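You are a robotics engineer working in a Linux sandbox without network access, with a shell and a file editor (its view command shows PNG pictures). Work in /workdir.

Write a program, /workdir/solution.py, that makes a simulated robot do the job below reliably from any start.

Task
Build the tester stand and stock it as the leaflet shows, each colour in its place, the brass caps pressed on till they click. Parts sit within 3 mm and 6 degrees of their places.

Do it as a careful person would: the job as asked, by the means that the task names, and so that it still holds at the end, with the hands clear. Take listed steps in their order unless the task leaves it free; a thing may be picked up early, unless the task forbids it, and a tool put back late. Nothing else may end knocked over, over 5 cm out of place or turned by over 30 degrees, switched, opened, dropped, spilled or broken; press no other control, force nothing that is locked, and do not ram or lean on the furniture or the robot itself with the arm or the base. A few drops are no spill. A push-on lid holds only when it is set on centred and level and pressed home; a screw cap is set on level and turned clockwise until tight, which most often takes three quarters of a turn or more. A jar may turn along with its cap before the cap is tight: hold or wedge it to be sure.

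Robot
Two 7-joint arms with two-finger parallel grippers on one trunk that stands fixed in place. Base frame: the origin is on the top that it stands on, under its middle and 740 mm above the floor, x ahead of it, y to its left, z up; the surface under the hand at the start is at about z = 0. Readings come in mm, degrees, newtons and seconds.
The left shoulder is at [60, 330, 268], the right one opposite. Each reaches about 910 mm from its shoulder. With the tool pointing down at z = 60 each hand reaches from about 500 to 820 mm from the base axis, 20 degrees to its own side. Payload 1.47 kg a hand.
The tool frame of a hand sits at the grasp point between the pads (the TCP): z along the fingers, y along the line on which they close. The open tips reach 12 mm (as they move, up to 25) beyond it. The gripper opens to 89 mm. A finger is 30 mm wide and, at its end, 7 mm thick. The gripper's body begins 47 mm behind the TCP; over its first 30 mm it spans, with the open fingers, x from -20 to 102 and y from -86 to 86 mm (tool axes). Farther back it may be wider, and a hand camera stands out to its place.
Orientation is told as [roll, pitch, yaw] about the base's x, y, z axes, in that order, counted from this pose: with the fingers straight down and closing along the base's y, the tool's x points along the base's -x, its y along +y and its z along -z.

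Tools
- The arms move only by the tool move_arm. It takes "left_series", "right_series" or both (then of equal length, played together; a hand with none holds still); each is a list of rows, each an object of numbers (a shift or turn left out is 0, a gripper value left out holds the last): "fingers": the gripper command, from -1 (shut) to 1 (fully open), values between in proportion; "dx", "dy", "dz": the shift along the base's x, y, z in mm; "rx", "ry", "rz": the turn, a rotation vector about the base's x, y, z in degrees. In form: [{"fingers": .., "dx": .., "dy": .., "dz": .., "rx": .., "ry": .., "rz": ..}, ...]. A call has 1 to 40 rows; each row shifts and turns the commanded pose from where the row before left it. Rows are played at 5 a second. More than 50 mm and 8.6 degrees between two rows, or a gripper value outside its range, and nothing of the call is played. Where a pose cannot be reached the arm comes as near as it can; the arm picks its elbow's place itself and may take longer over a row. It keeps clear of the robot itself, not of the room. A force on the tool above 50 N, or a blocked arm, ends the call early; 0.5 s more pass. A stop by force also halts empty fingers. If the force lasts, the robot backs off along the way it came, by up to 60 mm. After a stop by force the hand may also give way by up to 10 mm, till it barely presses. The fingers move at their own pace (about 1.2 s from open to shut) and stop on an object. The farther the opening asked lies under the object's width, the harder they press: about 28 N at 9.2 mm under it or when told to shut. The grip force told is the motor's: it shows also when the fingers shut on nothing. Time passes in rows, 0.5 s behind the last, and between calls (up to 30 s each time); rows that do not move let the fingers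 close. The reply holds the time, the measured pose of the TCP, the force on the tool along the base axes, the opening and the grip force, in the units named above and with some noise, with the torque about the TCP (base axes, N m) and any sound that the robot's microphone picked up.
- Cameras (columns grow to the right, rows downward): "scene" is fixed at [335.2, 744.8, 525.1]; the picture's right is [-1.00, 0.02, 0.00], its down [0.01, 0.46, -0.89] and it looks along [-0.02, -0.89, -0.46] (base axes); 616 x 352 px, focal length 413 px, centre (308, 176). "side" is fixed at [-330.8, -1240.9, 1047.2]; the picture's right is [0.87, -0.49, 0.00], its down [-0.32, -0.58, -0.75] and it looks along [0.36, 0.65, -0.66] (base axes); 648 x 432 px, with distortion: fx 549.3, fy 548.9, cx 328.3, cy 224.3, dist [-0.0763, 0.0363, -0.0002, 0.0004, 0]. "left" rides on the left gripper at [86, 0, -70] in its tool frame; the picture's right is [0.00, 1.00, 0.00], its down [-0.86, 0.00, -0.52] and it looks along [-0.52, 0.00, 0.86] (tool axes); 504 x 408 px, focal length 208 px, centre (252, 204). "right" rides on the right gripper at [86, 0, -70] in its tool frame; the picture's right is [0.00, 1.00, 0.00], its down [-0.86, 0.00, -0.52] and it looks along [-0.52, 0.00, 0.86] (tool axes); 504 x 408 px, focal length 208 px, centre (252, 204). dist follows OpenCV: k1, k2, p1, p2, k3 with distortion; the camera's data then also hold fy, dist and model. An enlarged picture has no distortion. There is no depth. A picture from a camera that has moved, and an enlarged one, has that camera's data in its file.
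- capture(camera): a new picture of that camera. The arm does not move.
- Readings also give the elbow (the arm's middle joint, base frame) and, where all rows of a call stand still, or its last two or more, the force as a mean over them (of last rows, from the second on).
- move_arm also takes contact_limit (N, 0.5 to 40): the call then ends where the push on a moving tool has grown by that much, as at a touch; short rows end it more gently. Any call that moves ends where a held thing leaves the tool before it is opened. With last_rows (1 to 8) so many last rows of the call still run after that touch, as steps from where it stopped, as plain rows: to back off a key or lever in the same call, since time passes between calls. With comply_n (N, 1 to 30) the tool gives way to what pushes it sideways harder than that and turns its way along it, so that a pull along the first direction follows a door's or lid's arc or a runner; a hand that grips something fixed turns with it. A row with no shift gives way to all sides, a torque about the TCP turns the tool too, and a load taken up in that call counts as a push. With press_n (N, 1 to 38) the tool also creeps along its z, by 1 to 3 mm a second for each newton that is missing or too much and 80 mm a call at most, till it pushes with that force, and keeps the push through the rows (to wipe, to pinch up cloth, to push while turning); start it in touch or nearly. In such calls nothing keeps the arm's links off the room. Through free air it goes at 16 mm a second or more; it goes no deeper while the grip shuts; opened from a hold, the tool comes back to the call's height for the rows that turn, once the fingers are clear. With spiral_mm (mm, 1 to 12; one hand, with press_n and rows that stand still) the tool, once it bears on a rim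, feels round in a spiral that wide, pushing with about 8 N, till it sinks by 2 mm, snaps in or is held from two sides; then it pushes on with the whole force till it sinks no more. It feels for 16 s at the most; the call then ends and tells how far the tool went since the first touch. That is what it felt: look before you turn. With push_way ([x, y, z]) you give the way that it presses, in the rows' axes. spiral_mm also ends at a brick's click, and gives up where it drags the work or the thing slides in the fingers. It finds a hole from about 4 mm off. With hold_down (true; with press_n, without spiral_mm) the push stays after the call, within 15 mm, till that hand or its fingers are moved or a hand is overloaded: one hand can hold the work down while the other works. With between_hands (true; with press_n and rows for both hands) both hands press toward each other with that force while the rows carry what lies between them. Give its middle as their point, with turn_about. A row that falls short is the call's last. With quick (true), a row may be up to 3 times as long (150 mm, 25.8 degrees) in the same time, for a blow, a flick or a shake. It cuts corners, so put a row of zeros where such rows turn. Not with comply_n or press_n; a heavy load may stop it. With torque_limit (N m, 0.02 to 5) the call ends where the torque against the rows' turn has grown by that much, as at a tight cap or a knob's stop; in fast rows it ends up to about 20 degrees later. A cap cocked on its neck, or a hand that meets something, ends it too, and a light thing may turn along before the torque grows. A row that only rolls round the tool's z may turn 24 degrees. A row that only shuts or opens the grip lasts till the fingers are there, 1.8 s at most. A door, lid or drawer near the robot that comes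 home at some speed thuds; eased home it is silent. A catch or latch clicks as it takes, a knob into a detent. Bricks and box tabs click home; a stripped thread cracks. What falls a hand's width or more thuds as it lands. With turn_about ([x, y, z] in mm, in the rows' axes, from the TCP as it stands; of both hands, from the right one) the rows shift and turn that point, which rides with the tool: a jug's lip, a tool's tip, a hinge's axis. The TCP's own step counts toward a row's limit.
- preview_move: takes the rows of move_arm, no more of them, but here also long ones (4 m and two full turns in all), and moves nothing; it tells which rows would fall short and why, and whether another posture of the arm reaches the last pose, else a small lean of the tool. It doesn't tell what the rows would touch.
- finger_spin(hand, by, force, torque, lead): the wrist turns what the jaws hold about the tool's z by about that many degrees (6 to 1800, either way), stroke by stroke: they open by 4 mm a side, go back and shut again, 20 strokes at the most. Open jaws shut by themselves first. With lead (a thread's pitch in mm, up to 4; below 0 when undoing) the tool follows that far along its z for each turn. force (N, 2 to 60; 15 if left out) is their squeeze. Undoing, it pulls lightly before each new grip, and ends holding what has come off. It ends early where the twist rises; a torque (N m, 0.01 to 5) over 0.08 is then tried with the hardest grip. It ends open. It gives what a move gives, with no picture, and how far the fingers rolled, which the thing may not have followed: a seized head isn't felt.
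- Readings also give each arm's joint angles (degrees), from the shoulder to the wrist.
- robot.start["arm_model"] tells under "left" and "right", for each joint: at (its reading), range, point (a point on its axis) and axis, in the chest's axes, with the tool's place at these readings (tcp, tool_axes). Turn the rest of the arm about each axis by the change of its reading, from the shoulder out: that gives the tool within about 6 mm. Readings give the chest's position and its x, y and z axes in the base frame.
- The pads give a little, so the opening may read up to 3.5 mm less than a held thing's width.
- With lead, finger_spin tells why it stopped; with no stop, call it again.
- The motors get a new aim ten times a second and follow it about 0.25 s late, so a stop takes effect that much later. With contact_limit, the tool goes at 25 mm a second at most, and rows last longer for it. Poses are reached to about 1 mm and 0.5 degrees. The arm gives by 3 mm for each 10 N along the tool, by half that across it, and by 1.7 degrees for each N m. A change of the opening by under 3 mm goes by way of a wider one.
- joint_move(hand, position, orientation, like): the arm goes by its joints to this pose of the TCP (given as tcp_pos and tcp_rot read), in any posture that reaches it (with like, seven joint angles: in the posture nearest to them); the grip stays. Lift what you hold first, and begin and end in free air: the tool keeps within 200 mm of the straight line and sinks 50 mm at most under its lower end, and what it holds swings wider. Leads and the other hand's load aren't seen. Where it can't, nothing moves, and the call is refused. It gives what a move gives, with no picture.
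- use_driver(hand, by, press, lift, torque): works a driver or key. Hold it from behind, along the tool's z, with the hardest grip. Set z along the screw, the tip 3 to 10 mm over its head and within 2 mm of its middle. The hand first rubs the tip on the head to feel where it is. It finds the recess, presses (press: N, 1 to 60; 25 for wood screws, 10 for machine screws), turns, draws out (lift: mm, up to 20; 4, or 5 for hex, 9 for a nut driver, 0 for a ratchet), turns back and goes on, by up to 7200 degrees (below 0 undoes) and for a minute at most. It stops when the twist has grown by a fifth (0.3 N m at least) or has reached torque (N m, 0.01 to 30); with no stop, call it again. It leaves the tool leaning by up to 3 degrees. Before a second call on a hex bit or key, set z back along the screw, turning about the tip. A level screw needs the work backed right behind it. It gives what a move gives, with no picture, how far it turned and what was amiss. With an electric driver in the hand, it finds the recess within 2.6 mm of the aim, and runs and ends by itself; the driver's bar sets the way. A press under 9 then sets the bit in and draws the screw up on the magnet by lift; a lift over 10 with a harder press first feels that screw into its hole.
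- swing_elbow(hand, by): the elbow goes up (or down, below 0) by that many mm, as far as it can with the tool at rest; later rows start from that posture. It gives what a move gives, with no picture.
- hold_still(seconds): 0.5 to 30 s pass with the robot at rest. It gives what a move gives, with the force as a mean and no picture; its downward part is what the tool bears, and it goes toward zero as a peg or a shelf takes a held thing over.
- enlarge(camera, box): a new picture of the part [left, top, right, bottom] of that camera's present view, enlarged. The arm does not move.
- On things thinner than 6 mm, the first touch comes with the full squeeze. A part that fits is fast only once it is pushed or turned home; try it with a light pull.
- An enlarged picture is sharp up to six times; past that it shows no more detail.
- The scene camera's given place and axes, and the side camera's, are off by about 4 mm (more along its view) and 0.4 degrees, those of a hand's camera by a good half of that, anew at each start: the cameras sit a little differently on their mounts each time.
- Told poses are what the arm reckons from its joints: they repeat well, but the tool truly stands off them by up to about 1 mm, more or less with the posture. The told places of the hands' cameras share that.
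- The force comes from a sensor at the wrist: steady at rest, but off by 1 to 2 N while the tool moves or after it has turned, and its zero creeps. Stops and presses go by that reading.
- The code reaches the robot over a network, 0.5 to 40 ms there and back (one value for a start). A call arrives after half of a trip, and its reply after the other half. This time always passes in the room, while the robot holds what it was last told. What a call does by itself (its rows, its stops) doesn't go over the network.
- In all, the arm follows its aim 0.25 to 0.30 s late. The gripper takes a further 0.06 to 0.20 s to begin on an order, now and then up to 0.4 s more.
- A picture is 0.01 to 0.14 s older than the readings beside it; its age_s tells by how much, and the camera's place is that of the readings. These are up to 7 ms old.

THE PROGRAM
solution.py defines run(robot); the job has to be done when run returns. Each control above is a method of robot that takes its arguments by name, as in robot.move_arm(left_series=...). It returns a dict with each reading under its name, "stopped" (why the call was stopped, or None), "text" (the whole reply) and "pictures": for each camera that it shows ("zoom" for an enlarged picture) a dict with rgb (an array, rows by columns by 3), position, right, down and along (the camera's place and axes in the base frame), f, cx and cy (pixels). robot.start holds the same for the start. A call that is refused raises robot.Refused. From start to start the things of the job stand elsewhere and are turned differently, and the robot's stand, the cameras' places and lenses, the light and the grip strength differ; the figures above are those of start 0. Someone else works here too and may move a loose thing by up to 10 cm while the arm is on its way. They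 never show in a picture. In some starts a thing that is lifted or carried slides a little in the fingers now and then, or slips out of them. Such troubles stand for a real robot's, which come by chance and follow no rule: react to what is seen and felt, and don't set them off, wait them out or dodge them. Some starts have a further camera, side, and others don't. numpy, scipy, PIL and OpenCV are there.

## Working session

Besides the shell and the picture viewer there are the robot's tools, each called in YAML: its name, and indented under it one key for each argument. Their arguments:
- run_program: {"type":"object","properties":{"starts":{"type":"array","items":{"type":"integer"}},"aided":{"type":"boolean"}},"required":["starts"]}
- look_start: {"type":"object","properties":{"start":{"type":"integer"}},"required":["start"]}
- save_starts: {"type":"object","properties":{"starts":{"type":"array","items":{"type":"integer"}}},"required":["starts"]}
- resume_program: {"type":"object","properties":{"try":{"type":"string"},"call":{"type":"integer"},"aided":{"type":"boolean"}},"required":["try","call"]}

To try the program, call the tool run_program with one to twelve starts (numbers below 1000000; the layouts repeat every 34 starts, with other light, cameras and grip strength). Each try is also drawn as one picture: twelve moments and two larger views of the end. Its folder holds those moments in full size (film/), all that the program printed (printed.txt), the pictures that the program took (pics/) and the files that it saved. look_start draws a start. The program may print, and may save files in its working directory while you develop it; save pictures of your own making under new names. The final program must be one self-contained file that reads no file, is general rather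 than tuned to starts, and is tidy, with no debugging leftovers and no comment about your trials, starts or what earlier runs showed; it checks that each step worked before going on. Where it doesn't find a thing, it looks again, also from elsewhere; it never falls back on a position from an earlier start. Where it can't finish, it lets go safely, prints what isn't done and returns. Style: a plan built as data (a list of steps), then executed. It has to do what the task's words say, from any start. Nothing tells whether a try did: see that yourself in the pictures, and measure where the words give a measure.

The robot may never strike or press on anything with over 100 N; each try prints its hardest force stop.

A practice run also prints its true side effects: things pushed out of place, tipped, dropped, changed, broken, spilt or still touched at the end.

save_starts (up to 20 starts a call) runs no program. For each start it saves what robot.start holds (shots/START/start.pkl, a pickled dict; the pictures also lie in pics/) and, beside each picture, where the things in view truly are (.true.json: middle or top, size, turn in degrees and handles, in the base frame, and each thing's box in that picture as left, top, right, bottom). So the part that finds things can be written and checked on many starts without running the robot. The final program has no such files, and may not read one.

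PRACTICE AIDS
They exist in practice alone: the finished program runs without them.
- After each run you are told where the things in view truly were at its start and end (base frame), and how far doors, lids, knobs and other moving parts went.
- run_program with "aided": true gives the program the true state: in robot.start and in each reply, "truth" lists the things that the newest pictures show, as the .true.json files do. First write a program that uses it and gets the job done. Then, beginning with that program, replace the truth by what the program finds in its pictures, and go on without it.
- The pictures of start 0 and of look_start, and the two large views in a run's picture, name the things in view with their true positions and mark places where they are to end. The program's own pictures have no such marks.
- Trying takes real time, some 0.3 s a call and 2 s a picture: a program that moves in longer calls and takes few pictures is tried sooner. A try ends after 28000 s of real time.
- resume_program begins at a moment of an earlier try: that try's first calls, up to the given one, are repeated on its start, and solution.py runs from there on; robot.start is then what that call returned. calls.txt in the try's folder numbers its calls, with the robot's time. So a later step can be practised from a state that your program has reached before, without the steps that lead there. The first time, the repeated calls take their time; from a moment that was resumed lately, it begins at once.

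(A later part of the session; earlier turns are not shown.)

```bash
cd /workdir && cat src/d_vision.py
```

```text
# ---------------------------------------------------------------- seeing

# For each tint: its hue, how far that may be off, and the saturation from which it counts.
TINTS = {"purple": (269, 27, 0.2), "pink": (344, 17, 0.22), "green": (124, 42, 0.18),
         "yellow": (44, 10, 0.55), "brass": (43, 10, 0.62), "wood": (33, 13, 0.3), "brown": (22, 16, 0.3)}
OPPONENT = np.array([[0.33, 0.34, 0.33], [0.8, -0.8, 0], [0.35, 0.35, -0.7]], np.float32)
DEPTH_CELL, FAR = 3, 1e4


def colour_cast(pictures):
    """The colour that grey things have in these pictures."""
    pixels = np.vstack([p[::4, ::4].reshape(-1, 3) for p in pictures]).astype(np.float32) + 1
    pixels = pixels[(pixels.min(1) > 0.72 * pixels.max(1)) & (pixels.min(1) > 45) & (pixels.max(1) < 245)]
    return np.median(pixels / pixels.mean(1, keepdims=True), 0) if len(pixels) > 100 else np.ones(3, np.float32)


class View:
    """A picture from an arm's camera, with the parts of the robot that are in its way."""

    def __init__(self, picture, arm, blinds):
        self.arm, self.told, self.blinds = arm, arm.tool @ MOUNT, blinds
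        self.load = arm.load.solids() if arm.load else []
        self.f, self.centre = picture["f"], np.array([picture["cx"], picture["cy"]]) - 0.5
        self.rgb = np.asarray(picture["rgb"])
        self.size = np.array(self.rgb.shape[1::-1])
        self.maps = {}

    def camera(self):
        return self.told @ self.arm.mount

    def pixels(self, points):
        """Where points given in the camera's frame appear."""
        return self.centre + self.f * points[..., :2] / np.maximum(points[..., 2:], 1.0)

    def rays(self, pixels):
        return np.concatenate([(pixels - self.centre) / self.f, np.ones(pixels.shape[:-1] + (1,))], -1)

    def smooth(self):
        if "smooth" not in self.maps:
            self.maps["smooth"] = cv2.GaussianBlur(self.rgb.astype(np.float32), (0, 0), 0.7) @ OPPONENT.T
        return self.maps["smooth"]

    def grain(self, blur):
        """For each pixel, the doubled direction of the edges near it; near 1 long on a clear edge."""
        if blur not in self.maps:
            image = cv2.GaussianBlur(self.smooth(), (0, 0), 0.45 * blur)
            dx, dy = (cv2.Sobel(image, -1, *order) * (np.hypot(0.9, 0.45 * blur) / 3.2)
                      for order in ((1, 0), (0, 1)))
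            xx, yy, xy = ((a * b).sum(-1) for a, b in ((dx, dx), (dy, dy), (dx, dy)))
            power = xx + yy + (0.16 * image[..., 0] + 4) ** 2
            doubled = np.dstack([(xx - yy) / power, 2 * xy / power])
            self.maps[blur] = np.float16(cv2.GaussianBlur(doubled, (0, 0), 0.5 * blur))
        return self.maps[blur]

    def tint(self, name):
        """How well each pixel matches a tint, from 0 to 1."""
        if name not in self.maps:
            balanced = cv2.GaussianBlur(np.float32(self.rgb), (0, 0), 0.8) / np.float32(self.arm.cast)
            hue, saturation, value = cv2.split(cv2.cvtColor(balanced, cv2.COLOR_RGB2HSV))
            light = value / np.percentile(value[::8, ::8], 70)
            if name == "dark":
                match = ramp(light, 0.6, 0.35)
            else:
                middle, width, least = TINTS[name]
                off = np.abs((hue - middle + 180) % 360 - 180)
                match = (ramp(off, 1.4 * width, 0.7 * width) * ramp(saturation, least - 0.1, least + 0.08)
                         * ramp(value, 14, 28) * (ramp(light, 0.9, 0.7) if name == "brown" else 1))
            self.maps[name] = np.float16(match)
        return self.maps[name]

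    def depths(self, solids):
        """How far the camera sees in each cell of its picture before one of the solids."""
        cells = np.ceil(self.size / DEPTH_CELL).astype(int)
        rays = self.rays(np.dstack(np.meshgrid(*map(np.arange, cells))) * DEPTH_CELL + 1.0)
        depth = np.full(cells[::-1], FAR, np.float32)
        for solid in placed(inverse(self.camera()), solids):
            corners = apply(solid.pose, solid.half * lattice(*[(-1, 1)] * 3))
            if corners[:, 2].max() > 10:
                spots = self.pixels(corners) / DEPTH_CELL
                (u0, v0), (u1, v1) = np.clip([spots.min(0) - 1, spots.max(0) + 2], 0, cells).astype(int)
                if u1 > u0 and v1 > v0:
                    depth[v0:v1, u0:u1] = np.minimum(depth[v0:v1, u0:u1], entry(np.zeros(3), rays[v0:v1, u0:u1], solid))
        return depth


class Sight:
    """A view of one thing among the solids that may hide it."""

    def __init__(self, view, solids):
        if "blinds" not in view.maps:
            view.maps["blinds"] = cv2.erode(view.depths(view.blinds), np.ones((3, 3), np.uint8))
        self.view, self.depth = view, np.minimum(view.maps["blinds"], view.depths(solids))
        self.free = np.ones(view.size[::-1], bool)

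    def blank(self, solids, strokes):
        """Leaves out what other things account for: where these solids are, and these edges."""
        view = self.view
        self.depth[cv2.dilate(np.uint8(view.depths(solids) < FAR), np.ones((3, 3))) > 0] = 0
        strokes = apply(inverse(view.camera()), strokes)
        strokes = strokes[strokes[..., 2].min(1) > 30]
        widths = np.clip(np.round(2.5 * view.f / strokes[:, 0, 2]), 3, 9)
        drawn = np.zeros(self.free.shape, np.uint8)
        for width in np.unique(widths):
            lines = np.round(view.pixels(strokes[widths == width]) * 4).astype(np.int32)
            cv2.polylines(drawn, lines, False, 1, int(width) - 1, shift=2)
        self.free = drawn == 0
        return self

    def scale(self, T):
        """The size of a pixel at this pose."""
        return np.linalg.norm(T[:3, 3] - self.view.told[:3, 3]) / self.view.f

    def spots(self, points):
        """The pixels of points in the camera's frame, and which of them are in plain view."""
        pixels = self.view.pixels(points)
        inside = np.clip(pixels, 2, self.view.size - 3)
        u, v = np.moveaxis((inside + 0.5).astype(int), -1, 0)
        seen = ((pixels[..., 0] == inside[..., 0]) & (pixels[..., 1] == inside[..., 1]) & (points[..., 2] > 20)
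                & (points[..., 2] < self.depth[v // DEPTH_CELL, u // DEPTH_CELL] + 3))
        return (v, u), seen & self.free[v, u]

    def edge_votes(self, kind, poses, coarse, skip):
        """For each pose, the summed likeness of its outline to the picture, and the count."""
        local = inverse(self.view.camera()) @ poses
        eyes = -np.einsum("nji,nj->ni", local[:, :3, :3], local[:, :3, 3])
        points, ways, facing = kind.outline(eyes, skip)
        points, ways = apply(local, points), ways @ np.swapaxes(local[:, :3, :3], 1, 2)
        at, seen = self.spots(points)
        seen &= facing
        du, dv = (ways[..., k] * points[..., 2] - ways[..., 2] * points[..., k] for k in (0, 1))
        distance = np.median(np.linalg.norm(local[:, :3, 3], axis=1))
        grain = self.view.grain(2 ** int(np.clip(np.round(np.log2(coarse * self.view.f / distance)), 0, 4)))[at]
        likeness = (grain[..., 0] * (dv ** 2 - du ** 2) - grain[..., 1] * 2 * du * dv) / (du ** 2 + dv ** 2 + 1e-6)
        return np.array([(likeness * seen).sum(1), seen.sum(1)]) * skip

    def paint_votes(self, samples, tint, poses):
        local = inverse(self.view.camera()) @ poses
        points, normals = apply(local, samples[:, 0]), samples[:, 1] @ np.swapaxes(local[:, :3, :3], 1, 2)
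        at, seen = self.spots(points)
        weight = seen * ramp(-(normals * unit(points)).sum(-1), 0.1, 0.5)
        return np.array([(self.view.tint(tint)[at] * weight).sum(1), weight.sum(1)])

    def matches(self, kind, T, reach):
        """For each visible edge sample: its place, the way across it, and the nearest edges."""
        camera = self.view.camera()
        local = inverse(camera) @ T
        eye = inverse(local)[:3, 3]
        points, ways, facing = (a[0] for a in kind.outline(eye[None]))
        rays = points - eye
        length = np.linalg.norm(rays, axis=1)
        for solid in kind.solids:
            facing = facing & (entry(eye, rays, solid, 0.5) > 1 - 3 / length)
        points, ways = apply(local, points), ways @ local[:3, :3].T
        across = np.cross(unit(points), ways)
        slant = np.linalg.norm(across, axis=1)
        keep = facing & self.spots(points)[1] & (slant > 0.15)
        points, ways, across = points[keep], ways[keep] / slant[keep, None], unit(across[keep])
        if not len(points):
            return None
        pixel = np.median(points[:, 2]) / self.view.f
        step = max(0.7 * pixel, reach / 30)
        offsets = span(reach + 3 * step, step)
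        image = self.view.smooth()
        profile = 0
        for along in span(max(1.5 * pixel, 0.8), max(0.75 * pixel, 0.4)):
            line = (points + along * ways)[:, None] + offsets[:, None] * across[:, None]
            profile = profile + cv2.remap(image, self.view.pixels(line).astype(np.float32), None,
                                          cv2.INTER_LINEAR, borderMode=cv2.BORDER_REPLICATE) / 5
        rise = np.linalg.norm(profile[:, 2:] - profile[:, :-2], axis=-1)
        before, here, after = rise[:, :-2], rise[:, 1:-1], rise[:, 2:]
        contrast = here / (0.045 * profile[:, 2:-2, 0] + 2.5)
        strength = np.where((here > before) & (here >= after), contrast ** 2 / (contrast ** 2 + 1), 0)
        places = offsets[2:-2] + step * np.clip((after - before) / (2 * (2 * here - before - after) + 1e-6), -0.5, 0.5)
        best = np.argsort(-strength / (1 + (places / reach) ** 2), axis=1)[:, :4]
        places, strength = (np.take_along_axis(a, best, 1) for a in (places, strength))
        return Matches(apply(camera, points), across @ camera[:3, :3].T, places, strength,
                       slant[keep], np.full(len(points), pixel))


Matches = namedtuple("Matches", "points across places strength slant pixel")
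Fit = namedtuple("Fit", "kind pose edges paint count")


def paint_share(thing, poses, sights):
    """How well the colours at each pose are those of the thing."""
    total, count = np.stack([
        sum(s.paint_votes(samples, thing.colour if tint == "own" else tint, poses) for s in sights)
        for tint, samples in thing.kind.paint.items()], 1)
    weight = np.minimum(count, 2) + 0.1
    return np.prod(((total + 0.02) / (count + 1)) ** (weight / weight.sum(0)), 0)


def likeness(thing, poses, sights, coarse):
    """How much the pictures look as if the thing had each of the poses, to within `coarse` mm."""
    out, skip = [], max(1, len(thing.kind.edges) // (70 if len(poses) > 1500 else 160))
    for part in np.array_split(poses, len(poses) // 700 + 1):
        total, count = sum(s.edge_votes(thing.kind, part, coarse, skip) for s in sights)
        out.append(total / (count + 0.15 * len(thing.kind.edges)) + 0.4 * paint_share(thing, part, sights))
    return np.concatenate(out)


def moved(poses, frames, twists):
    """Each pose moved by a twist along the axes of its frame."""
    return twisted(frames, twists) @ np.linalg.inv(frames) @ poses


def central(kind, poses, axes=None):
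    """Frames at the middle of the part, with the given axes or those of the table."""
    frames = np.tile(pose(axes=axes), (len(poses), 1, 1))
    frames[:, :3, 3] = apply(poses, kind.middle[None])[:, 0]
    return frames


def distinct(kind, poses, scores, apart, most):
    """The best poses, leaving out those that nearly repeat a better one."""
    order = np.argsort(-scores)[:60 * most]
    reach = np.abs(kind.corners - kind.middle).max(0)
    axes = poses[order, :3, :3]
    length = axes[:, :, 0] * (not kind.round)
    marks = np.hstack([apply(poses[order], kind.middle[None])[:, 0], axes[:, :, 2] * reach[2] * 0.7,
                       length * reach[0] * (0.7 if len(kind.turns) == 1 else 0.5 * length[:, :1])])
    kept, free = [], np.ones(len(order), bool)
    while free.any() and len(kept) < most:
        k = np.argmax(free)
        kept.append(order[k])
        free &= np.linalg.norm(marks - marks[k], axis=1) > apart
    return poses[kept]


def narrow(thing, poses, sights, coarse, sigma, axes, random, most=24):
    """Anneals a cloud of poses toward those that look most like the thing."""
    kind = thing.kind
    while True:
        best = distinct(kind, poses, likeness(thing, poses, sights, coarse), 1.5 * coarse, most)
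        if coarse < 1.3:
            return best
        spread = np.minimum(sigma, np.repeat([0.7 * coarse, np.degrees(0.9 * coarse / kind.radius)], 3))
        poses = np.repeat(best, 40, 0)
        twists = random.normal(size=(len(poses), 6)) * spread
        twists[::40] = 0
        poses = moved(poses, central(kind, poses, axes), twists)
        coarse, most = coarse / 1.6, max(8, int(most / 1.4))


def levers(frame, found):
    """How far each matched sample moves across its edge with each twist of the frame."""
    across = found.across @ frame[:3, :3]
    return np.hstack([across, np.radians(np.cross(apply(inverse(frame), found.points), across))])


def twist_between(frame, start, end):
    change = inverse(frame) @ end @ inverse(start) @ frame
    return np.r_[change[:3, 3], rotvec(change)]


MOUNT_SIGMA = np.array([2.5, 2.5, 3.5, 0.3, 0.3, 0.3])
BLURS = (4.0, 2.5, 1.6, 1.0, 0.6, 0.4)

# A thing's pose starts at `pose` and is held near `expected` by `sigma`, along the axes of `frame`.
Prior = namedtuple("Prior", "thing pose sights expected frame sigma")


def refine(priors, arms=()):
    """Pulls the outlines of things onto the edges seen; also solves for these arms' camera mounts."""
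    stiffness = np.concatenate([p.sigma for p in priors] + [MOUNT_SIGMA] * len(arms)) ** -2.0
    poses = [p.pose for p in priors]
    for blur in BLURS[0 if arms else 2 if priors[0].sigma[:3].max() > 1.5 else 3:]:
        found = [(p, s.view, s.matches(p.thing.kind, T, 3 * blur * max(1, s.scale(T))))
                 for p, T in zip(priors, poses) for s in p.sights]
        found = [item for item in found if item[2]]
        if not found:
            return [Fit(p.thing.kind, T, 0.0, 0.0, 0) for p, T in zip(priors, poses)]
        slopes = np.vstack([np.hstack([levers(p.frame, f) * (p is owner) for p in priors]
                                      + [levers(view.camera(), f) * -int(arm is view.arm) for arm in arms])
                            for owner, view, f in found])
        places, strength, slant, pixel = (np.concatenate([getattr(f, name) for *_, f in found])
                                          for name in ("places", "strength", "slant", "pixel"))
        width = blur * np.maximum(1, 1.3 * pixel)[:, None]
        trust = 0.25 * slant / np.maximum(0.3, 0.6 * pixel) ** 2
        offset = np.concatenate([twist_between(p.frame, p.expected, T) for p, T in zip(priors, poses)]
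                                + [twist_between(np.eye(4), np.eye(4), arm.mount) for arm in arms])
        step = np.zeros(len(stiffness))
        for _ in range(5):
            pull = strength * np.exp(-0.5 * ((places - (slopes @ step)[:, None]) / width) ** 2)
            weight = pull / (pull.sum(1, keepdims=True) + 0.25) * trust[:, None]
            step = np.linalg.solve((slopes.T * weight.sum(1)) @ slopes + np.diag(stiffness),
                                   slopes.T @ (weight * places).sum(1) - stiffness * offset)
        twists = step.reshape(-1, 6)
        poses = [moved(T, p.frame, twist)[0] for p, T, twist in zip(priors, poses, twists)]
        for arm, twist in zip(arms, twists[len(priors):]):
            arm.mount = twisted(arm.mount, twist)[0]
    near = (strength * np.exp(-0.5 * ((places - (slopes @ step)[:, None]) / (1.3 * width)) ** 2)).max(1)
    shares = [slant * np.concatenate([np.full(len(f.points), p is owner) for owner, _, f in found]) for p in priors]
    return [Fit(p.thing.kind, T, near @ share / (share.sum() + 5), paint_share(p.thing, T[None], p.sights)[0],
                share.sum()) for p, T, share in zip(priors, poses, shares)]


def guesses(thing, sights, rest, floors, lean, count, random):
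    """Poses that lay a level edge of the thing on an edge that is seen beside its colour.

    The thing is tipped from its rest, so that one of its ends may be raised by about `lean`.
    """
    kind, spots = thing.kind, []
    for sight in sights:
        view, camera = sight.view, sight.view.camera()
        tint = np.max([view.tint(thing.colour if name == "own" else name) for name in kind.paint
                       if name != "dark"], 0)
        grain = np.float32(view.grain(1))
        v, u = np.nonzero(sight.free & (cv2.dilate(cv2.blur(np.float32(tint), (2, 2)), np.ones((5, 5))) > 0.55)
                          & (np.hypot(grain[..., 0], grain[..., 1]) > 0.3))
        normal = np.arctan2(grain[v, u, 1], grain[v, u, 0]) / 2
        pixels = np.c_[u, v]
        rays = [view.rays(p) @ camera[:3, :3].T for p in (pixels, pixels + np.c_[-np.sin(normal), np.cos(normal)])]
        depth = sight.depth[v // DEPTH_CELL, u // DEPTH_CELL]
        found = np.hstack([np.tile(camera[:3, 3], (len(u), 1)), rays[0], np.cross(*rays), depth[:, None]])
        spots.append(found[(rays[0][:, 2] < -0.2) & (camera[2, 3] + depth * rays[0][:, 2] < max(floors) + 8)])
    spots = np.vstack(spots)
    if not len(spots):
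        return np.zeros((0, 4, 4))
    tries = 4 * count
    extent = np.ptp(apply(rest, kind.corners), axis=0)
    tips = random.normal(size=(tries, 3)) * np.minimum(np.degrees(lean / extent[[1, 0, 2]]), 30) * [1, 1, 0]
    tips[:, :2] *= random.random((tries, 2)) < lean / 60
    poses = twisted(np.eye(4), np.c_[0 * tips, tips]) @ rest
    poses[:, 2, 3] = random.choice(floors, tries) - lowest(kind, poses)
    edges = np.array([*kind.edges, *(((r, 0, z), UP, UP, UP) for r, z, _, _ in kind.flanks)])
    edge = edges[random.integers(len(edges), size=tries)] @ np.swapaxes(poses[:, :3, :3], 1, 2)
    level = np.flatnonzero((np.abs(edge[:, 1, 2]) < 0.25) & (edge[:, 2:, 2].max(1) > -0.1))[:count]
    poses, edge = poses[level], edge[level]
    eye, ray, normal = np.swapaxes(spots[random.integers(len(spots), size=len(poses)), :9].reshape(-1, 3, 3), 0, 1)
    target = eye + ray * ((edge[:, 0, 2] + poses[:, 2, 3] - eye[:, 2]) / ray[:, 2])[:, None]
    yaw = heading(normal.T) + random.choice((-90, 90), len(poses)) - heading(edge[:, 1].T)
    spin = twisted(np.eye(4), np.outer(yaw, [0, 0, 0, 0, 0, 1]))
    poses = spin @ poses
    poses[:, :2, 3] = (target - (spin[:, :3, :3] @ edge[:, 0, :, None])[..., 0])[:, :2]
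    return poses
```

```bash
cd /workdir && cat src/e_motion.py src/f_finding.py
```

```text
# ---------------------------------------------------------------- moving

CRUISE = 120.0
HOVER = 110.0
UNSEEN_TOP = 245.0
UNSEEN = block((500, 1800, UNSEEN_TOP), (550, 0, UNSEEN_TOP / 2))

# Leeway to things, mast, own arm and other arm, of the hand and below it, that makes a posture easy.
AT_EASE = (0, 0, 25, 0, 0, 0)

# Each search for a way tries so many more stopovers, which have a load so much above its ends.
ROUTE_SEARCHES = ((0, 0, 0), (40, -100, 60), (200, -100, 110), (60, 110, 170), (150, 110, 500), (400, -500, 500))


def fences(wall, right, left):
    """Solids that keep the arms off the wall, and out of the unseen room beside the table's ends."""
    return [block((200, 4000, 4000), (wall + 100, 0, 0)),
            *(block((600, 600, 2000), (-130, y, 0)) for y in (min(right, -520) - 300, max(left, 520) + 300))]


class Setback(Exception):
    """A step did not work out and has to be planned afresh."""


class Arm:
    """One arm: its readings, its commanded pose, its camera's error and what it holds."""

    def __init__(self, hand):
        self.hand = hand
        self.mount, self.cast = np.eye(4), np.ones(3)
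        self.aim = self.wide = self.load = self.hold = self.gripped = None

    def read(self, reply):
        def value(name):
            return np.array(reply[f"{self.hand}_{name}"], float)

        attitude = Rotation.from_euler("xyz", value("tcp_rot"), degrees=True).as_matrix()
        self.tool = pose(value("tcp_pos"), attitude) @ DOWN
        self.joints, self.force = value("joint angles"), value("force")
        self.width, self.squeeze = float(value("width")), float(value("grasp_force"))
        if self.aim is None or max(gap(self.aim, self.tool)) > 2.5:
            self.aim = self.tool
        if self.load:
            self.load.pose = self.tool @ self.hold

    def check_load(self):
        """The jaws shut further when their load slips out."""
        if self.load and self.width < self.gripped - 2.5:
            thing, self.load = self.load, None
            thing.lose()
            raise Setback(f"the {thing} slipped out of the fingers")

    def body(self):
        """Balls that fill the hand and its load, in the tool frame."""
        balls = hand_balls(self.width)
        return np.vstack([balls, carried(self.hold, self.load.kind.balls)]) if self.load else balls

    def limbs(self):
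        return np.vstack(link_balls(self.hand, link_poses(self.hand, self.joints)))

    def balls(self):
        return np.vstack([self.limbs(), carried(self.tool, self.body())])


class Mover:
    """Moves the two arms among the things that are known to stand on the table."""

    def __init__(self, robot):
        self.robot = robot
        self.arms = {hand: Arm(hand) for hand in HANDS}
        self.things, self.keep_out, self.clicked = [], [], False
        self.random = np.random.default_rng(0)
        self.read(robot.start)

    def read(self, reply):
        self.clicked |= bool(re.search(r"heard:.*(click|snap)", reply.get("text", "")))
        for arm in self.arms.values():
            arm.read(reply)
        for arm in self.arms.values():
            arm.check_load()
        return reply

    def other(self, arm):
        return self.arms[HANDS[arm.hand == HANDS[0]]]

    def resting(self, *but):
        """The things with a known place on the table."""
        held = [arm.load for arm in self.arms.values()]
        return [thing for thing in self.things if thing.pose is not None and thing not in (*but, *held)]

    def solids(self, *but):
        return [solid for thing in self.resting(*but) for solid in thing.solids()]

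    def arm_room(self, arm, joints, body, solids, others=None):
        """Room that the links have to spare in each posture: to things, mast, arm and other arm."""
        links = link_poses(arm.hand, joints)
        limbs, tool = link_balls(arm.hand, links), carried(links[-1], body)
        moving = np.concatenate(limbs[1:], -2)
        far_end = np.concatenate([moving, tool], -2)
        others = self.other(arm).balls() if others is None else others
        return np.stack([room(moving, solids + self.keep_out + [TABLE]) - 20, room(moving, MAST) - 15,
                         self_room(limbs, tool) - 22, ball_room(far_end, others) - 35], -1)

    def leeway(self, arm, joints, floor):
        """Each kind of room that an arm on its way has to spare, for each posture."""
        body, solids = arm.body(), self.solids()
        tool = carried(link_poses(arm.hand, joints)[-1], body)
        return np.c_[self.arm_room(arm, joints, body, solids),
                     room(tool, solids + self.keep_out + MAST) - 30,
                     (tool[..., 2] - tool[..., 3]).min(-1) - floor]

    def open_way(self, arm, a, b, spare, floor):
        """Whether the joints can go straight from a to b; `spare` is the leeway at both ends."""
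        count = int(np.clip(np.abs((b - a) * [1, 1, 1, 0.8, 0.5, 0.5, 0.3]).sum() / 3, 3, 60))
        joints = np.linspace(a, b, count + 1)
        path = link_poses(arm.hand, joints)[-1][:, :3, 3]
        bulge = np.linalg.norm(path - np.linspace(path[0], path[-1], count + 1), axis=1).max()
        if bulge > 150 or path[:, 2].min() < min(path[0, 2], path[-1, 2]) - 35:
            return False
        from_ends = np.abs(joints[:, None] - [a, b]).max(-1)
        needed = np.minimum(np.min(spare + from_ends[..., None] / 4, 1), 0) - 2
        return all((self.leeway(arm, joints[part], floor) >= needed[part]).all()
                   for part in (slice(2, None, 4), np.arange(count + 1) % 4 != 2))

    def nearest_posture(self, arm, tool, like):
        joints = postures(arm.hand, tool, 1.0)
        return joints[np.argmin(((joints - like) ** 2).sum(1))] if len(joints) else None

    def stopovers(self, arm, goal, count):
        """Postures that a way round things may lead through."""
        out, line = [PARKED], np.linspace(arm.joints, goal, 5)
        tools = link_poses(arm.hand, line)[-1]
        tools[:, :3, 3] = np.linspace(tools[0, :3, 3], tools[-1, :3, 3], 5)
        for tool, like in zip(tools, line):
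            out += [self.nearest_posture(arm, shift(z=lift) @ tool, like) for lift in (20, 50, 85, 130, 170, 260)]
        out = [joints for joints in out if joints is not None]
        pairs = np.array(out + [arm.joints, goal])[self.random.integers(len(out) + 2, size=(2, count))]
        share = self.random.random((count, 1))
        scatter = self.random.normal(size=(count, 7)) * self.random.uniform(0, 40, (count, 1))
        mixed = pairs[0] * share + pairs[1] * (1 - share) + scatter
        return np.vstack([out, mixed[joint_slack(mixed) > 4]])

    def route(self, arm, goal, floor):
        """The postures along a short free way to the goal; a load is carried as low as may be."""
        nodes = np.array([arm.joints, goal])
        spare = self.leeway(arm, nodes, floor)
        tested = {}
        for count, least, most in ROUTE_SEARCHES:
            if count:
                extra = self.stopovers(arm, goal, count)
                leeway = self.leeway(arm, extra, floor)
                clear = leeway.min(1) > 0
                nodes, spare = np.vstack([nodes, extra[clear]]), np.vstack([spare, leeway[clear]])
            change = np.abs(nodes[:, None] - nodes)
            height = spare[:, -1] - spare[:2, -1].max()
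            barred = ((height < least) | (height > most)) & (np.arange(len(nodes)) > 1) & bool(arm.load)
            cost = 45 + change.max(-1) + change[..., :6].sum(-1) / 2 + np.maximum(height, 0) * bool(arm.load)
            cost[(change[..., :6].max(-1) > 110) | barred] = np.inf
            for _ in range(count + 2):
                for pair, free in tested.items():
                    if not free:
                        cost[pair] = cost[pair[::-1]] = np.inf
                before = dijkstra(cost, indices=0, return_predecessors=True)[1]
                if before[1] < 0:
                    break
                chain = [1]
                while chain[0]:
                    chain.insert(0, before[chain[0]])
                for a, b in zip(chain, chain[1:]):
                    if (a, b) not in tested:
                        tested[a, b] = self.open_way(arm, nodes[a], nodes[b], spare[[a, b]], floor)
                    if not tested[a, b]:
                        break
                else:
                    return nodes[chain[1:]]
        raise Setback(f"no free way for the {arm.hand} arm")

    def joint_move(self, arm, tool, like):
        """Moves by the joints; tells whether the robot took the order."""
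        attitude = Rotation.from_matrix((tool @ DOWN)[:3, :3]).as_euler("xyz", degrees=True)
        try:
            reply = self.robot.joint_move(hand=arm.hand, position=tool[:3, 3].tolist(),
                                          orientation=attitude.tolist(), like=like.tolist())
        except self.robot.Refused:
            return False
        arm.aim = tool
        if self.read(reply)["stopped"]:
            raise Setback(f"the {arm.hand} arm was stopped on its way")
        return True

    def swing(self, arm, joints, splits=2):
        """Goes to a posture. A move that the robot refuses is split up, and at last made in rows."""
        tool = link_poses(arm.hand, joints)[-1]
        if self.joint_move(arm, tool, joints):
            return
        if splits:
            self.swing(arm, (arm.joints + joints) / 2, splits - 1)
            self.swing(arm, joints, splits - 1)
        elif not self.glide(arm, tool, contact_limit=10) or max(gap(arm.tool, tool)) > 8:
            raise Setback(f"the {arm.hand} arm does not get through")

    def travel(self, arm, goal, floor=CRUISE):
        """Takes the arm to a posture, with hand and load above the loose things."""
        for _ in range(3 if np.abs(arm.joints - goal).max() > 1 else 0):
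            for joints in self.route(arm, goal, floor):
                self.swing(arm, joints)
                if np.abs(arm.joints - joints).max() > 25:
                    break
            else:
                return
        if max(gap(arm.tool, link_poses(arm.hand, goal)[-1])) > 8:
            raise Setback(f"the {arm.hand} arm does not get through")

    def park(self, arm, floor=CRUISE):
        if np.abs(arm.joints - PARKED).max() > 12:
            self.travel(arm, PARKED, floor)

    def play(self, arm, steps, width=None, **options):
        """Plays steps (shift, rotation vector); the jaws set out for `width` with the first."""
        rows = [dict(zip(("dx", "dy", "dz", "rx", "ry", "rz"), map(float, step))) for step in steps]
        if width is not None:
            rows[0]["fingers"] = float(np.clip(2 * width / OPEN - 1, -1, 1))
        for step in steps:
            arm.aim = pose(arm.aim[:3, 3] + step[:3], (turn(*step[3:]) @ arm.aim)[:3, :3])
        reply = self.read(self.robot.move_arm(**{f"{arm.hand}_series": rows}, **options))
        if reply["stopped"] or "press_n" in options:
            arm.aim = arm.tool
        return reply

    def glide(self, arm, tool, stride=30.0, **options):
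        """Takes the tool straight to a pose; tells whether it got there without a stop."""
        change = np.r_[tool[:3, 3] - arm.aim[:3, 3], rotvec(tool @ inverse(arm.aim))]
        count = max(np.linalg.norm(change[:3]) / stride, np.linalg.norm(change[3:]) / 6, 1)
        count = min(int(np.ceil(count)), 40)
        return not self.play(arm, [change / count] * count, **options)["stopped"]

    def climb(self, arm, strides, **options):
        """Moves the tool up, or down, by each of the strides."""
        return self.play(arm, np.outer(strides, [0, 0, 1, 0, 0, 0]), **options)

    def push(self, arm, force, rows):
        """Presses straight down and gives way to the sides."""
        return self.play(arm, np.zeros((rows, 6)), press_n=force, comply_n=2, push_way=[0, 0, -1])

    def wiggle(self, arm, radius):
        """Goes once round a small circle while pressing lightly down."""
        circle = radius * spokes(8)
        shifts = np.diff(np.vstack([0 * UP, circle, circle[0], 0 * UP]), axis=0)
        self.play(arm, np.c_[shifts, 0 * shifts], press_n=3, push_way=[0, 0, -1])

    def ease(self, arm):
        """Ends a push, which has left the commanded pose below the true one."""
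        if not self.joint_move(arm, arm.tool, arm.joints):
            self.climb(arm, [0.8 * max(arm.force[2], 0)])
        arm.aim = arm.tool

    def jaws(self, arm, width):
        self.play(arm, np.zeros((1, 6)), width)

    def hover_height(self, arm, tool):
        """How far above this pose the hand and its load are clear of everything."""
        lifts = np.arange(0, 300, 10.0)
        balls = carried(np.array([shift(z=lift) @ tool for lift in lifts]), arm.body())
        clear = (room(balls, self.solids()) > 33) & ((balls[..., 2] - balls[..., 3]).min(1) > CRUISE + 3)
        return lifts[np.argmax(clear) if clear.any() else -1]

    def hover(self, arm, tool, like):
        """Takes the arm to a place above a pose of the tool, in a posture near `like`."""
        for lift in np.linspace(self.hover_height(arm, tool), HOVER, 8):
            joints = self.nearest_posture(arm, shift(z=lift) @ tool, like)
            if joints is not None and np.abs(joints - like).max() < 60:
                return self.travel(arm, joints)
        raise Setback(f"out of the {arm.hand} arm's reach")

    def rise(self, arm):
        """Lifts the hand straight up till it is free to travel, gently at first."""
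        height = self.hover_height(arm, arm.tool)
        if height:
            strides = np.diff(np.minimum(np.cumsum([0, 4, 8, 12, 16] + [25] * 12), height))
            self.climb(arm, strides[strides > 0])


# ---------------------------------------------------------------- finding

# How far a pose is expected to be off (shift, then turn), for each way that a thing is kept.
FLAT = np.array([6, 6, 1, 0.2, 0.2, 4.0])
LOOSE = np.array([6, 6, 3, 4, 4, 6.0])
STANDING = np.array([6, 6, 0.5, 0.15, 0.15, 6])
STILL = np.array([0.7, 0.7, 0.5, 0.2, 0.2, 2])
FIRM = np.array([1, 1, 0.7, 0.2, 0.2, 0.3])
SWAYED = np.array([0.8, 0.8, 0.3, 0.4, 0.4, 1.5])
PROUD = np.array([1, 1, 7, 0.5, 0.5, 2])
GRIPPED = np.array([0.5, 0.7, 0.5, 0.3, 0.25, 0.6])
SLID = np.array([3, 0.7, 6, 0.3, 0.6, 0.6])
SLIPPED = np.array([4, 0.7, 5, 0.7, 6, 1.5])
FLOORS = (0, 0, 9, 9, 26)
STAND_LEVELS = (10, 18, 26, 26, 38, 50, 70, 90)


def merit(fit):
    """How good a fit is. A part's plain side fits too easily, and counts for less."""
    underside = (fit.pose[2, 2] < -0.6) * (0.07 if fit.kind is CAP else -0.08)
    return fit.edges * ramp(fit.paint, -0.1, 0.3) + 0.4 * fit.paint + underside


def sharpness(fit):
    """How good a fit is, where it is not in doubt which thing is seen."""
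    return fit.edges + 0.15 * fit.paint


def convincing(fit):
    return fit.edges > 0.27 and fit.paint > 0.15 and merit(fit) > 0.45


def plausible(fit):
    """Whether a fit will do for a thing that is expected there; glare may bleach its colour."""
    if not fit.kind.grips:
< truncated lines 318-329 >
...ts[np.argmax([score(fit) - k * margin - bool(k) * 3 / (fit.count + 5) for k, fit in enumerate(fits)])]


def stood(kind, T):
    """The pose in which the thing would rest squarely on the floor nearest to it."""
    lying, middle = laid(kind, rest_of(kind, T)), apply(T, kind.middle)
    floor = min(FLOORS, key=lambda z: abs(z + apply(lying, kind.middle)[2] - middle[2])) if kind.grips else 0
    return pose([*middle[:2], floor]) @ turn(z=yaw_of(alike(kind, T)[0] @ inverse(lying))) @ lying


def misfit(kind, T, wanted):
    """How far the worst corner of the part is from where it is wanted."""
    return np.linalg.norm(apply(T, kind.corners) - apply(matched(kind, wanted, T), kind.corners), axis=1).max()


def station(x, y, z, yaw):
    """The tool's pose when its camera looks straight down from this point."""
    return shift(x, y, z) @ turn(z=yaw) @ turn(y=CAMERA_TILT) @ DOWN @ shift(*-MOUNT[:3, 3])


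class Finder(Mover):
    """Keeps the poses of the things up to date with the hand cameras."""

    def __init__(self, robot):
        super().__init__(robot)
        self.sockets = []
        for arm in self.arms.values():
            arm.wide = robot.capture(camera=arm.hand)["pictures"][arm.hand]

    def look(self, arm, points=None, box=None):
        """A picture from the arm's camera, enlarged to a box or round some points."""
        if points is not None:
            box = self.box_round(arm, points)
        reply = self.robot.enlarge(camera=arm.hand, box=box) if box else self.robot.capture(camera=arm.hand)
        balls = np.vstack([arm.limbs(), self.other(arm).balls()])
        blinds = placed(arm.tool, hand_solids(arm.width)) + MAST + [block([1.8 * r] * 3, at) for *at, r in balls]
        return View(reply["pictures"]["zoom" if box else arm.hand], arm, blinds)

    def box_round(self, arm, points):
        wide = View(arm.wide, arm, [])
        pixels = np.clip(wide.pixels(apply(inverse(wide.camera()), points)), 0, wide.size)
        low, high = pixels.min(0) - 12, pixels.max(0) + 12
        size = wide.size * np.clip(((high - low) / wide.size).max(), 0.2, 1)
        corner = np.clip((low + high - size) / 2, 0, wide.size - size)
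        return np.r_[corner, corner + size].round().astype(int).tolist()

    def sights(self, thing, views):
        solids = self.solids(thing)
        return [Sight(view, solids + ([] if thing is view.arm.load else view.load)) for view in views]

    def strict_sights(self, thing, views):
        """Sights without parts and prints of the thing's colour, and without the edges of all else."""
        others = self.resting(thing)
        twins = [solid for other in others for solid in other.solids()
                 if other.hue() == thing.hue() and other.kind not in (BASE, RACK, BOARD)]
        strokes = np.vstack([np.zeros((0, 2, 3)), *(apply(other.pose, other.kind.strokes) for other in others)])
        return [sight.blank(twins, strokes) for sight in self.sights(thing, views)]

    def sinking(self, thing, probes):
        """How deep each set of points sinks into the table or another thing; below 0 it is afloat."""
        depth = -probes[..., 2]
        for other in self.resting(thing):
            points = apply(inverse(other.pose), probes)
            near = (np.abs(points - other.kind.middle) < np.ptp(other.kind.corners, axis=0) / 2 + 25).all(-1)
            depth[near] = np.maximum(depth[near], other.kind.depth(points[near]) - 3 * (other.kind is LEAFLET))
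        return depth.max(-1)

    def vetted(self, thing, fit):
        """The fit, marked down as far as it shows little of the thing, or has it afloat or sunk in.

        A wooden part has to show by its outline alone, as there is wood all about.
        """
        kind = thing.kind
        sunk = self.sinking(thing, apply(fit.pose, np.vstack([kind.strokes.mean(1), kind.balls[:, :3]])))
        flaw = max(sunk - 2, -sunk / 2 - 2, 0) if kind.grips else 0
        edges = fit.edges * fit.count / (fit.count + 0.08 * len(kind.edges)) - 0.03 * flaw
        least = 0.42 if kind in (CHEEK, SHELF, POST) else 0
        return fit._replace(edges=edges if flaw < 5 and edges > least else 0)

    def tried(self, thing, views, T):
        """The vetted fit of the thing close to this pose."""
        sights = self.sights if self.socket_near(thing, T, 5, 8) else self.strict_sights
        return self.vetted(thing, self.fit(thing, sights(thing, views), T, LOOSE / 3))

    def candidates(self, thing, sights, rest, floors, lean):
        """Fits of the thing anywhere in sight, lying about as `rest` says on one of the floors."""
        kind = thing.kind
        large = kind.radius > 100
        poses = guesses(thing, sights, rest, floors, lean, 12000 if large else 6000, self.random)
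        sunk = self.sinking(thing, apply(poses, np.vstack([kind.corners, kind.middle])))
        poses = poses[(sunk < 5) & (sunk > (-10 if large else -5)) & (np.linalg.norm(poses[:, :3, 3], axis=1) < 1050)]
        sigma = np.array([50, 50, 2 + lean / 30, 30, 30, 30.0]) if kind.grips else FLAT * [8, 8, 1, 1, 1, 8]
        for T in narrow(thing, poses, sights, 7 if large else 4, sigma, None, self.random)[:3] if len(poses) else ():
            fit, = refine([Prior(thing, T, sights, T, central(kind, T[None])[0], sigma)])
            yield self.vetted(thing, fit)

    def free_sockets(self, thing):
        taken = [other.socket for other in self.things if other is not thing]
        return [socket for socket in self.sockets
                if socket.kind is thing.kind and socket not in taken and socket.holder.pose is not None]

    def socket_near(self, thing, T, distance, degrees):
        """The socket in which the thing would have about this pose, or None."""
        for socket in self.free_sockets(thing):
            seat = matched(thing.kind, socket.pose(), T)
            apart = np.linalg.norm(apply(T, thing.kind.middle) - apply(seat, thing.kind.middle))
            if apart < distance and gap(T, seat)[1] < degrees:
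                return socket
        return None

    def search(self, thing, views):
        """The best fit of the thing: in a socket, lying squarely, up on the stand, or leaning."""
        kind, sights = thing.kind, self.strict_sights(thing, views)
        fits = [self.tried(thing, views, socket.pose()) for socket in self.free_sockets(thing)]
        rests = [rest for other in kind.rests[1:] or kind.rests for rest in (kind.rests[0], other)]
        lays = [(rest, FLOORS[:1], 0) for rest in rests * 3]
        if kind.grips:
            lays = ([(rest, FLOORS, 15) for rest in (rests * 3)[:6]] + [(rest, STAND_LEVELS, 15) for rest in rests]
                    + [(rest, FLOORS, 45) for rest in kind.rests * 2])
        for lay in lays:
            if any(fit.edges > 0.42 and merit(fit) > 0.72 and self.socket_near(thing, fit.pose, 3, 6)
                   or fit.edges > 0.52 and merit(fit) > 0.8 and gap(fit.pose, stood(kind, fit.pose))[1] < 8 for fit in fits):
                break
            fits += self.candidates(thing, sights, *lay)
        return max(fits, key=merit, default=None)

    def fit(self, thing, sights, expected, sigma, frame=None):
        """The best fit of the thing near the expected pose; `sigma` goes by the axes of `frame`."""
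        frame = central(thing.kind, expected[None])[0] if frame is None else frame
        starts = [expected]
        if sigma[:3].max() > 1.5:
            cloud = moved(expected, frame, self.random.normal(size=(600, 6)) * sigma * 0.8)
            starts += [*narrow(thing, cloud, sights, 2.0, sigma, frame[:3, :3], self.random, 8)[:2]]
        fits = [refine([Prior(thing, T, sights, expected, frame, sigma)])[0] for T in starts]
        return max(fits, key=lambda f: merit(f) - 0.004 * np.sum((twist_between(frame, expected, f.pose) / sigma) ** 2))

    def still_fit(self, thing, sights):
        """The fit of a thing that has not moved, or that sits in the socket at its place."""
        socket = thing.socket or self.socket_near(thing, thing.pose, 14, 15)
        if not socket:
            return self.fit(thing, sights, thing.pose, STILL)
        seat = matched(thing.kind, socket.pose(), thing.pose)
        fit = self.fit(thing, sights, seat, STILL)
        return fit if fit.edges > 0.5 and misfit(thing.kind, fit.pose, seat) < 2.5 else fit._replace(pose=seat)

    def near_fit(self, thing, views):
        """The best fit of a thing near its last pose; the plainest account of it comes first."""
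        kind, sights = thing.kind, self.sights(thing, views)
        if not kind.grips:
            fits = [self.fit(thing, sights, stood(kind, thing.pose), sigma) for sigma in (FIRM, FLAT)]
            return likeliest(fits, 0.05, sharpness)
        still = self.still_fit(thing, sights)
        if thing.socket and (still.count < 40 or still.edges > 0.55 and plausible(still)):
            return still
        loose = self.fit(thing, sights, thing.pose, LOOSE)
        square = stood(kind, loose.pose)
        if not thing.upright() and misfit(kind, loose.pose, square) > 7:
            return likeliest([still, loose], 0)
        standing = self.fit(thing, sights, square, STANDING)
        if lies_flat(kind, square):
            return likeliest([standing, likeliest([still, loose], 0)], 0.2)
        if self.socket_near(thing, still.pose, 3, 6):
            return likeliest([still, likeliest([standing, loose])], 0.1)
        return likeliest([standing, still, loose])

    def settle(self, thing, T):
        """Notes a thing's pose, or that it is lost if T is None; what it holds goes along."""
        if T is None:
            thing.lose()
        else:
            thing.pose, thing.socket = T, self.socket_near(thing, T, 3, 6)
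        for rider in self.things:
            if rider.socket and rider.socket.holder is thing:
                rider.pose = rider.socket.pose()

    def track(self, thing, views):
        """Updates the pose of a thing that should be in the views; tells whether it is there."""
        fit = self.near_fit(thing, views)
        if plausible(fit):
            self.settle(thing, fit.pose)
        return plausible(fit) or (bool(thing.socket) or not thing.kind.grips) and not refuted(fit)

    def follow(self, thing, views):
        """Tracks a thing in the newest view, and in all of them if it has not moved meanwhile."""
        before = thing.middle()
        if not self.track(thing, views[-1:]):
            return False
        return len(views) == 1 or np.linalg.norm(thing.middle() - before) > 6 or self.track(thing, views)

    def track_load(self, arm, views):
        """Updates how the load sits in the fingers; tells whether it may be taken to sit so."""
        thing, sights = arm.load, self.sights(arm.load, views)
        pads = arm.tool @ shift(z=12)
        fits = [self.fit(thing, sights, thing.pose, sigma, pads) for sigma in (GRIPPED, SLID, SLIPPED)]
        if not any(plausible(fit) and fit.edges > 0.5 for fit in fits):
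            fits.append(self.fit(thing, sights, thing.pose, SLIPPED * [2, 1, 2, 1, 3, 1], pads))
        fit = likeliest(fits, 0.03, sharpness)
        if plausible(fit):
            thing.pose, arm.hold = fit.pose, inverse(arm.tool) @ fit.pose
        return not refuted(fit)

    def go_and_look(self, arm, tool, floor=CRUISE, **where):
        """A view from this pose of the tool, or None if the arm cannot go there."""
        joints = postures(arm.hand, tool)
        joints = joints[(self.leeway(arm, joints, floor) > AT_EASE).all(1)] if len(joints) else joints
        if not len(joints):
            return None
        try:
            self.travel(arm, joints[np.argmin(strain(arm.hand, joints) + np.abs(joints - arm.joints).max(1) / 200)], floor)
        except Setback:
            return None
        return self.look(arm, **where)

    def sweep(self, floor, varied):
        """Views of the whole table from above, by both arms; if varied, from new places."""
        views = []
        for arm in self.arms.values():
            self.park(self.other(arm), floor)
            width, height = arm.wide["rgb"].shape[1::-1]
            box = [width // 6, 0, width - width // 6, height * 2 // 3]
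            for y, yaw in ((520, 90), (270, 90), (400, -90), (130, -90)):
                x, y, z, yaw = [330, y, 470, yaw] + varied * self.random.uniform(-1, 1, 4) * [110, 110, 30, 60]
                side = SIDE[arm.hand]
                views.append(self.go_and_look(arm, station(x, y * side, z, yaw * side), floor, box=box))
        return [view for view in views if view]

    def circle(self, arm, middle, zoom=None):
        """Close views of a place from all round, enlarged to show `zoom` mm about it."""
        self.park(self.other(arm))
        views = []
        points = zoom and middle + zoom * lattice((-1, 1), (-1, 1), (0, 0.5))
        for yaw in (-135, -45, 45, 135):
            tools = [pose(middle) @ turn(z=yaw) @ shift(back, 0, height) @ DOWN
                     for back in (-40, 40) for height in (170, 230, 290)]
            views += itertools.islice(filter(None, (self.go_and_look(arm, T, points=points) for T in tools)), 1)
        return views

    def look_round(self, middle, zoom=None):
        """Close views of a place, by the arm that gets round it more easily or else by both."""
        views = []
        for arm in sorted(self.arms.values(), key=lambda arm: abs(np.linalg.norm(middle - SHOULDER[arm.hand]) - 450)):
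            if len(views) < 3:
                views += self.circle(arm, middle, zoom)
        return views

    def calibrate(self, things, views):
        """Finds how the cameras sit on their mounts from several views of flat things."""
        things = [thing for thing in things if thing.pose is not None]
        for _ in range(2 if things else 0):
            level = [stood(thing.kind, thing.pose) for thing in things]
            priors = [Prior(t, T, self.sights(t, views), T, T, FLAT * [1, 1, 0.3, 0.3, 0.3, 1]) for t, T in zip(things, level)]
            for thing, fit in zip(things, refine(priors, list(self.arms.values()))):
                self.settle(thing, fit.pose)

    def read_leaflet(self, leaflet, views):
        """The colours of the four columns, from left to right, or None if they are not clear."""
        sights = self.sights(leaflet, views)
        votes = np.zeros((len(DISCS), len(COLOURS)))
        for k, disc in enumerate(DISCS):
            spots = [(disc + PAGE[:3, :3] @ (x, y, 0), PAGE[:3, 2]) for x, y in lattice(span(4, 2), span(4, 2))]
            for j, colour in enumerate(COLOURS):
                total, count = sum(s.paint_votes(np.array(spots), colour, leaflet.pose[None]) for s in sights)
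                votes[k, j] = total[0] / (count[0] + 1)
        orders = sorted(itertools.permutations(range(len(COLOURS))), key=lambda o: -votes[range(len(o)), o].sum())
        lead = np.diff([votes[range(len(o)), o].sum() for o in orders[1::-1]])[0]
        return [COLOURS[j] for j in orders[0]] if lead > 0.3 else None
```

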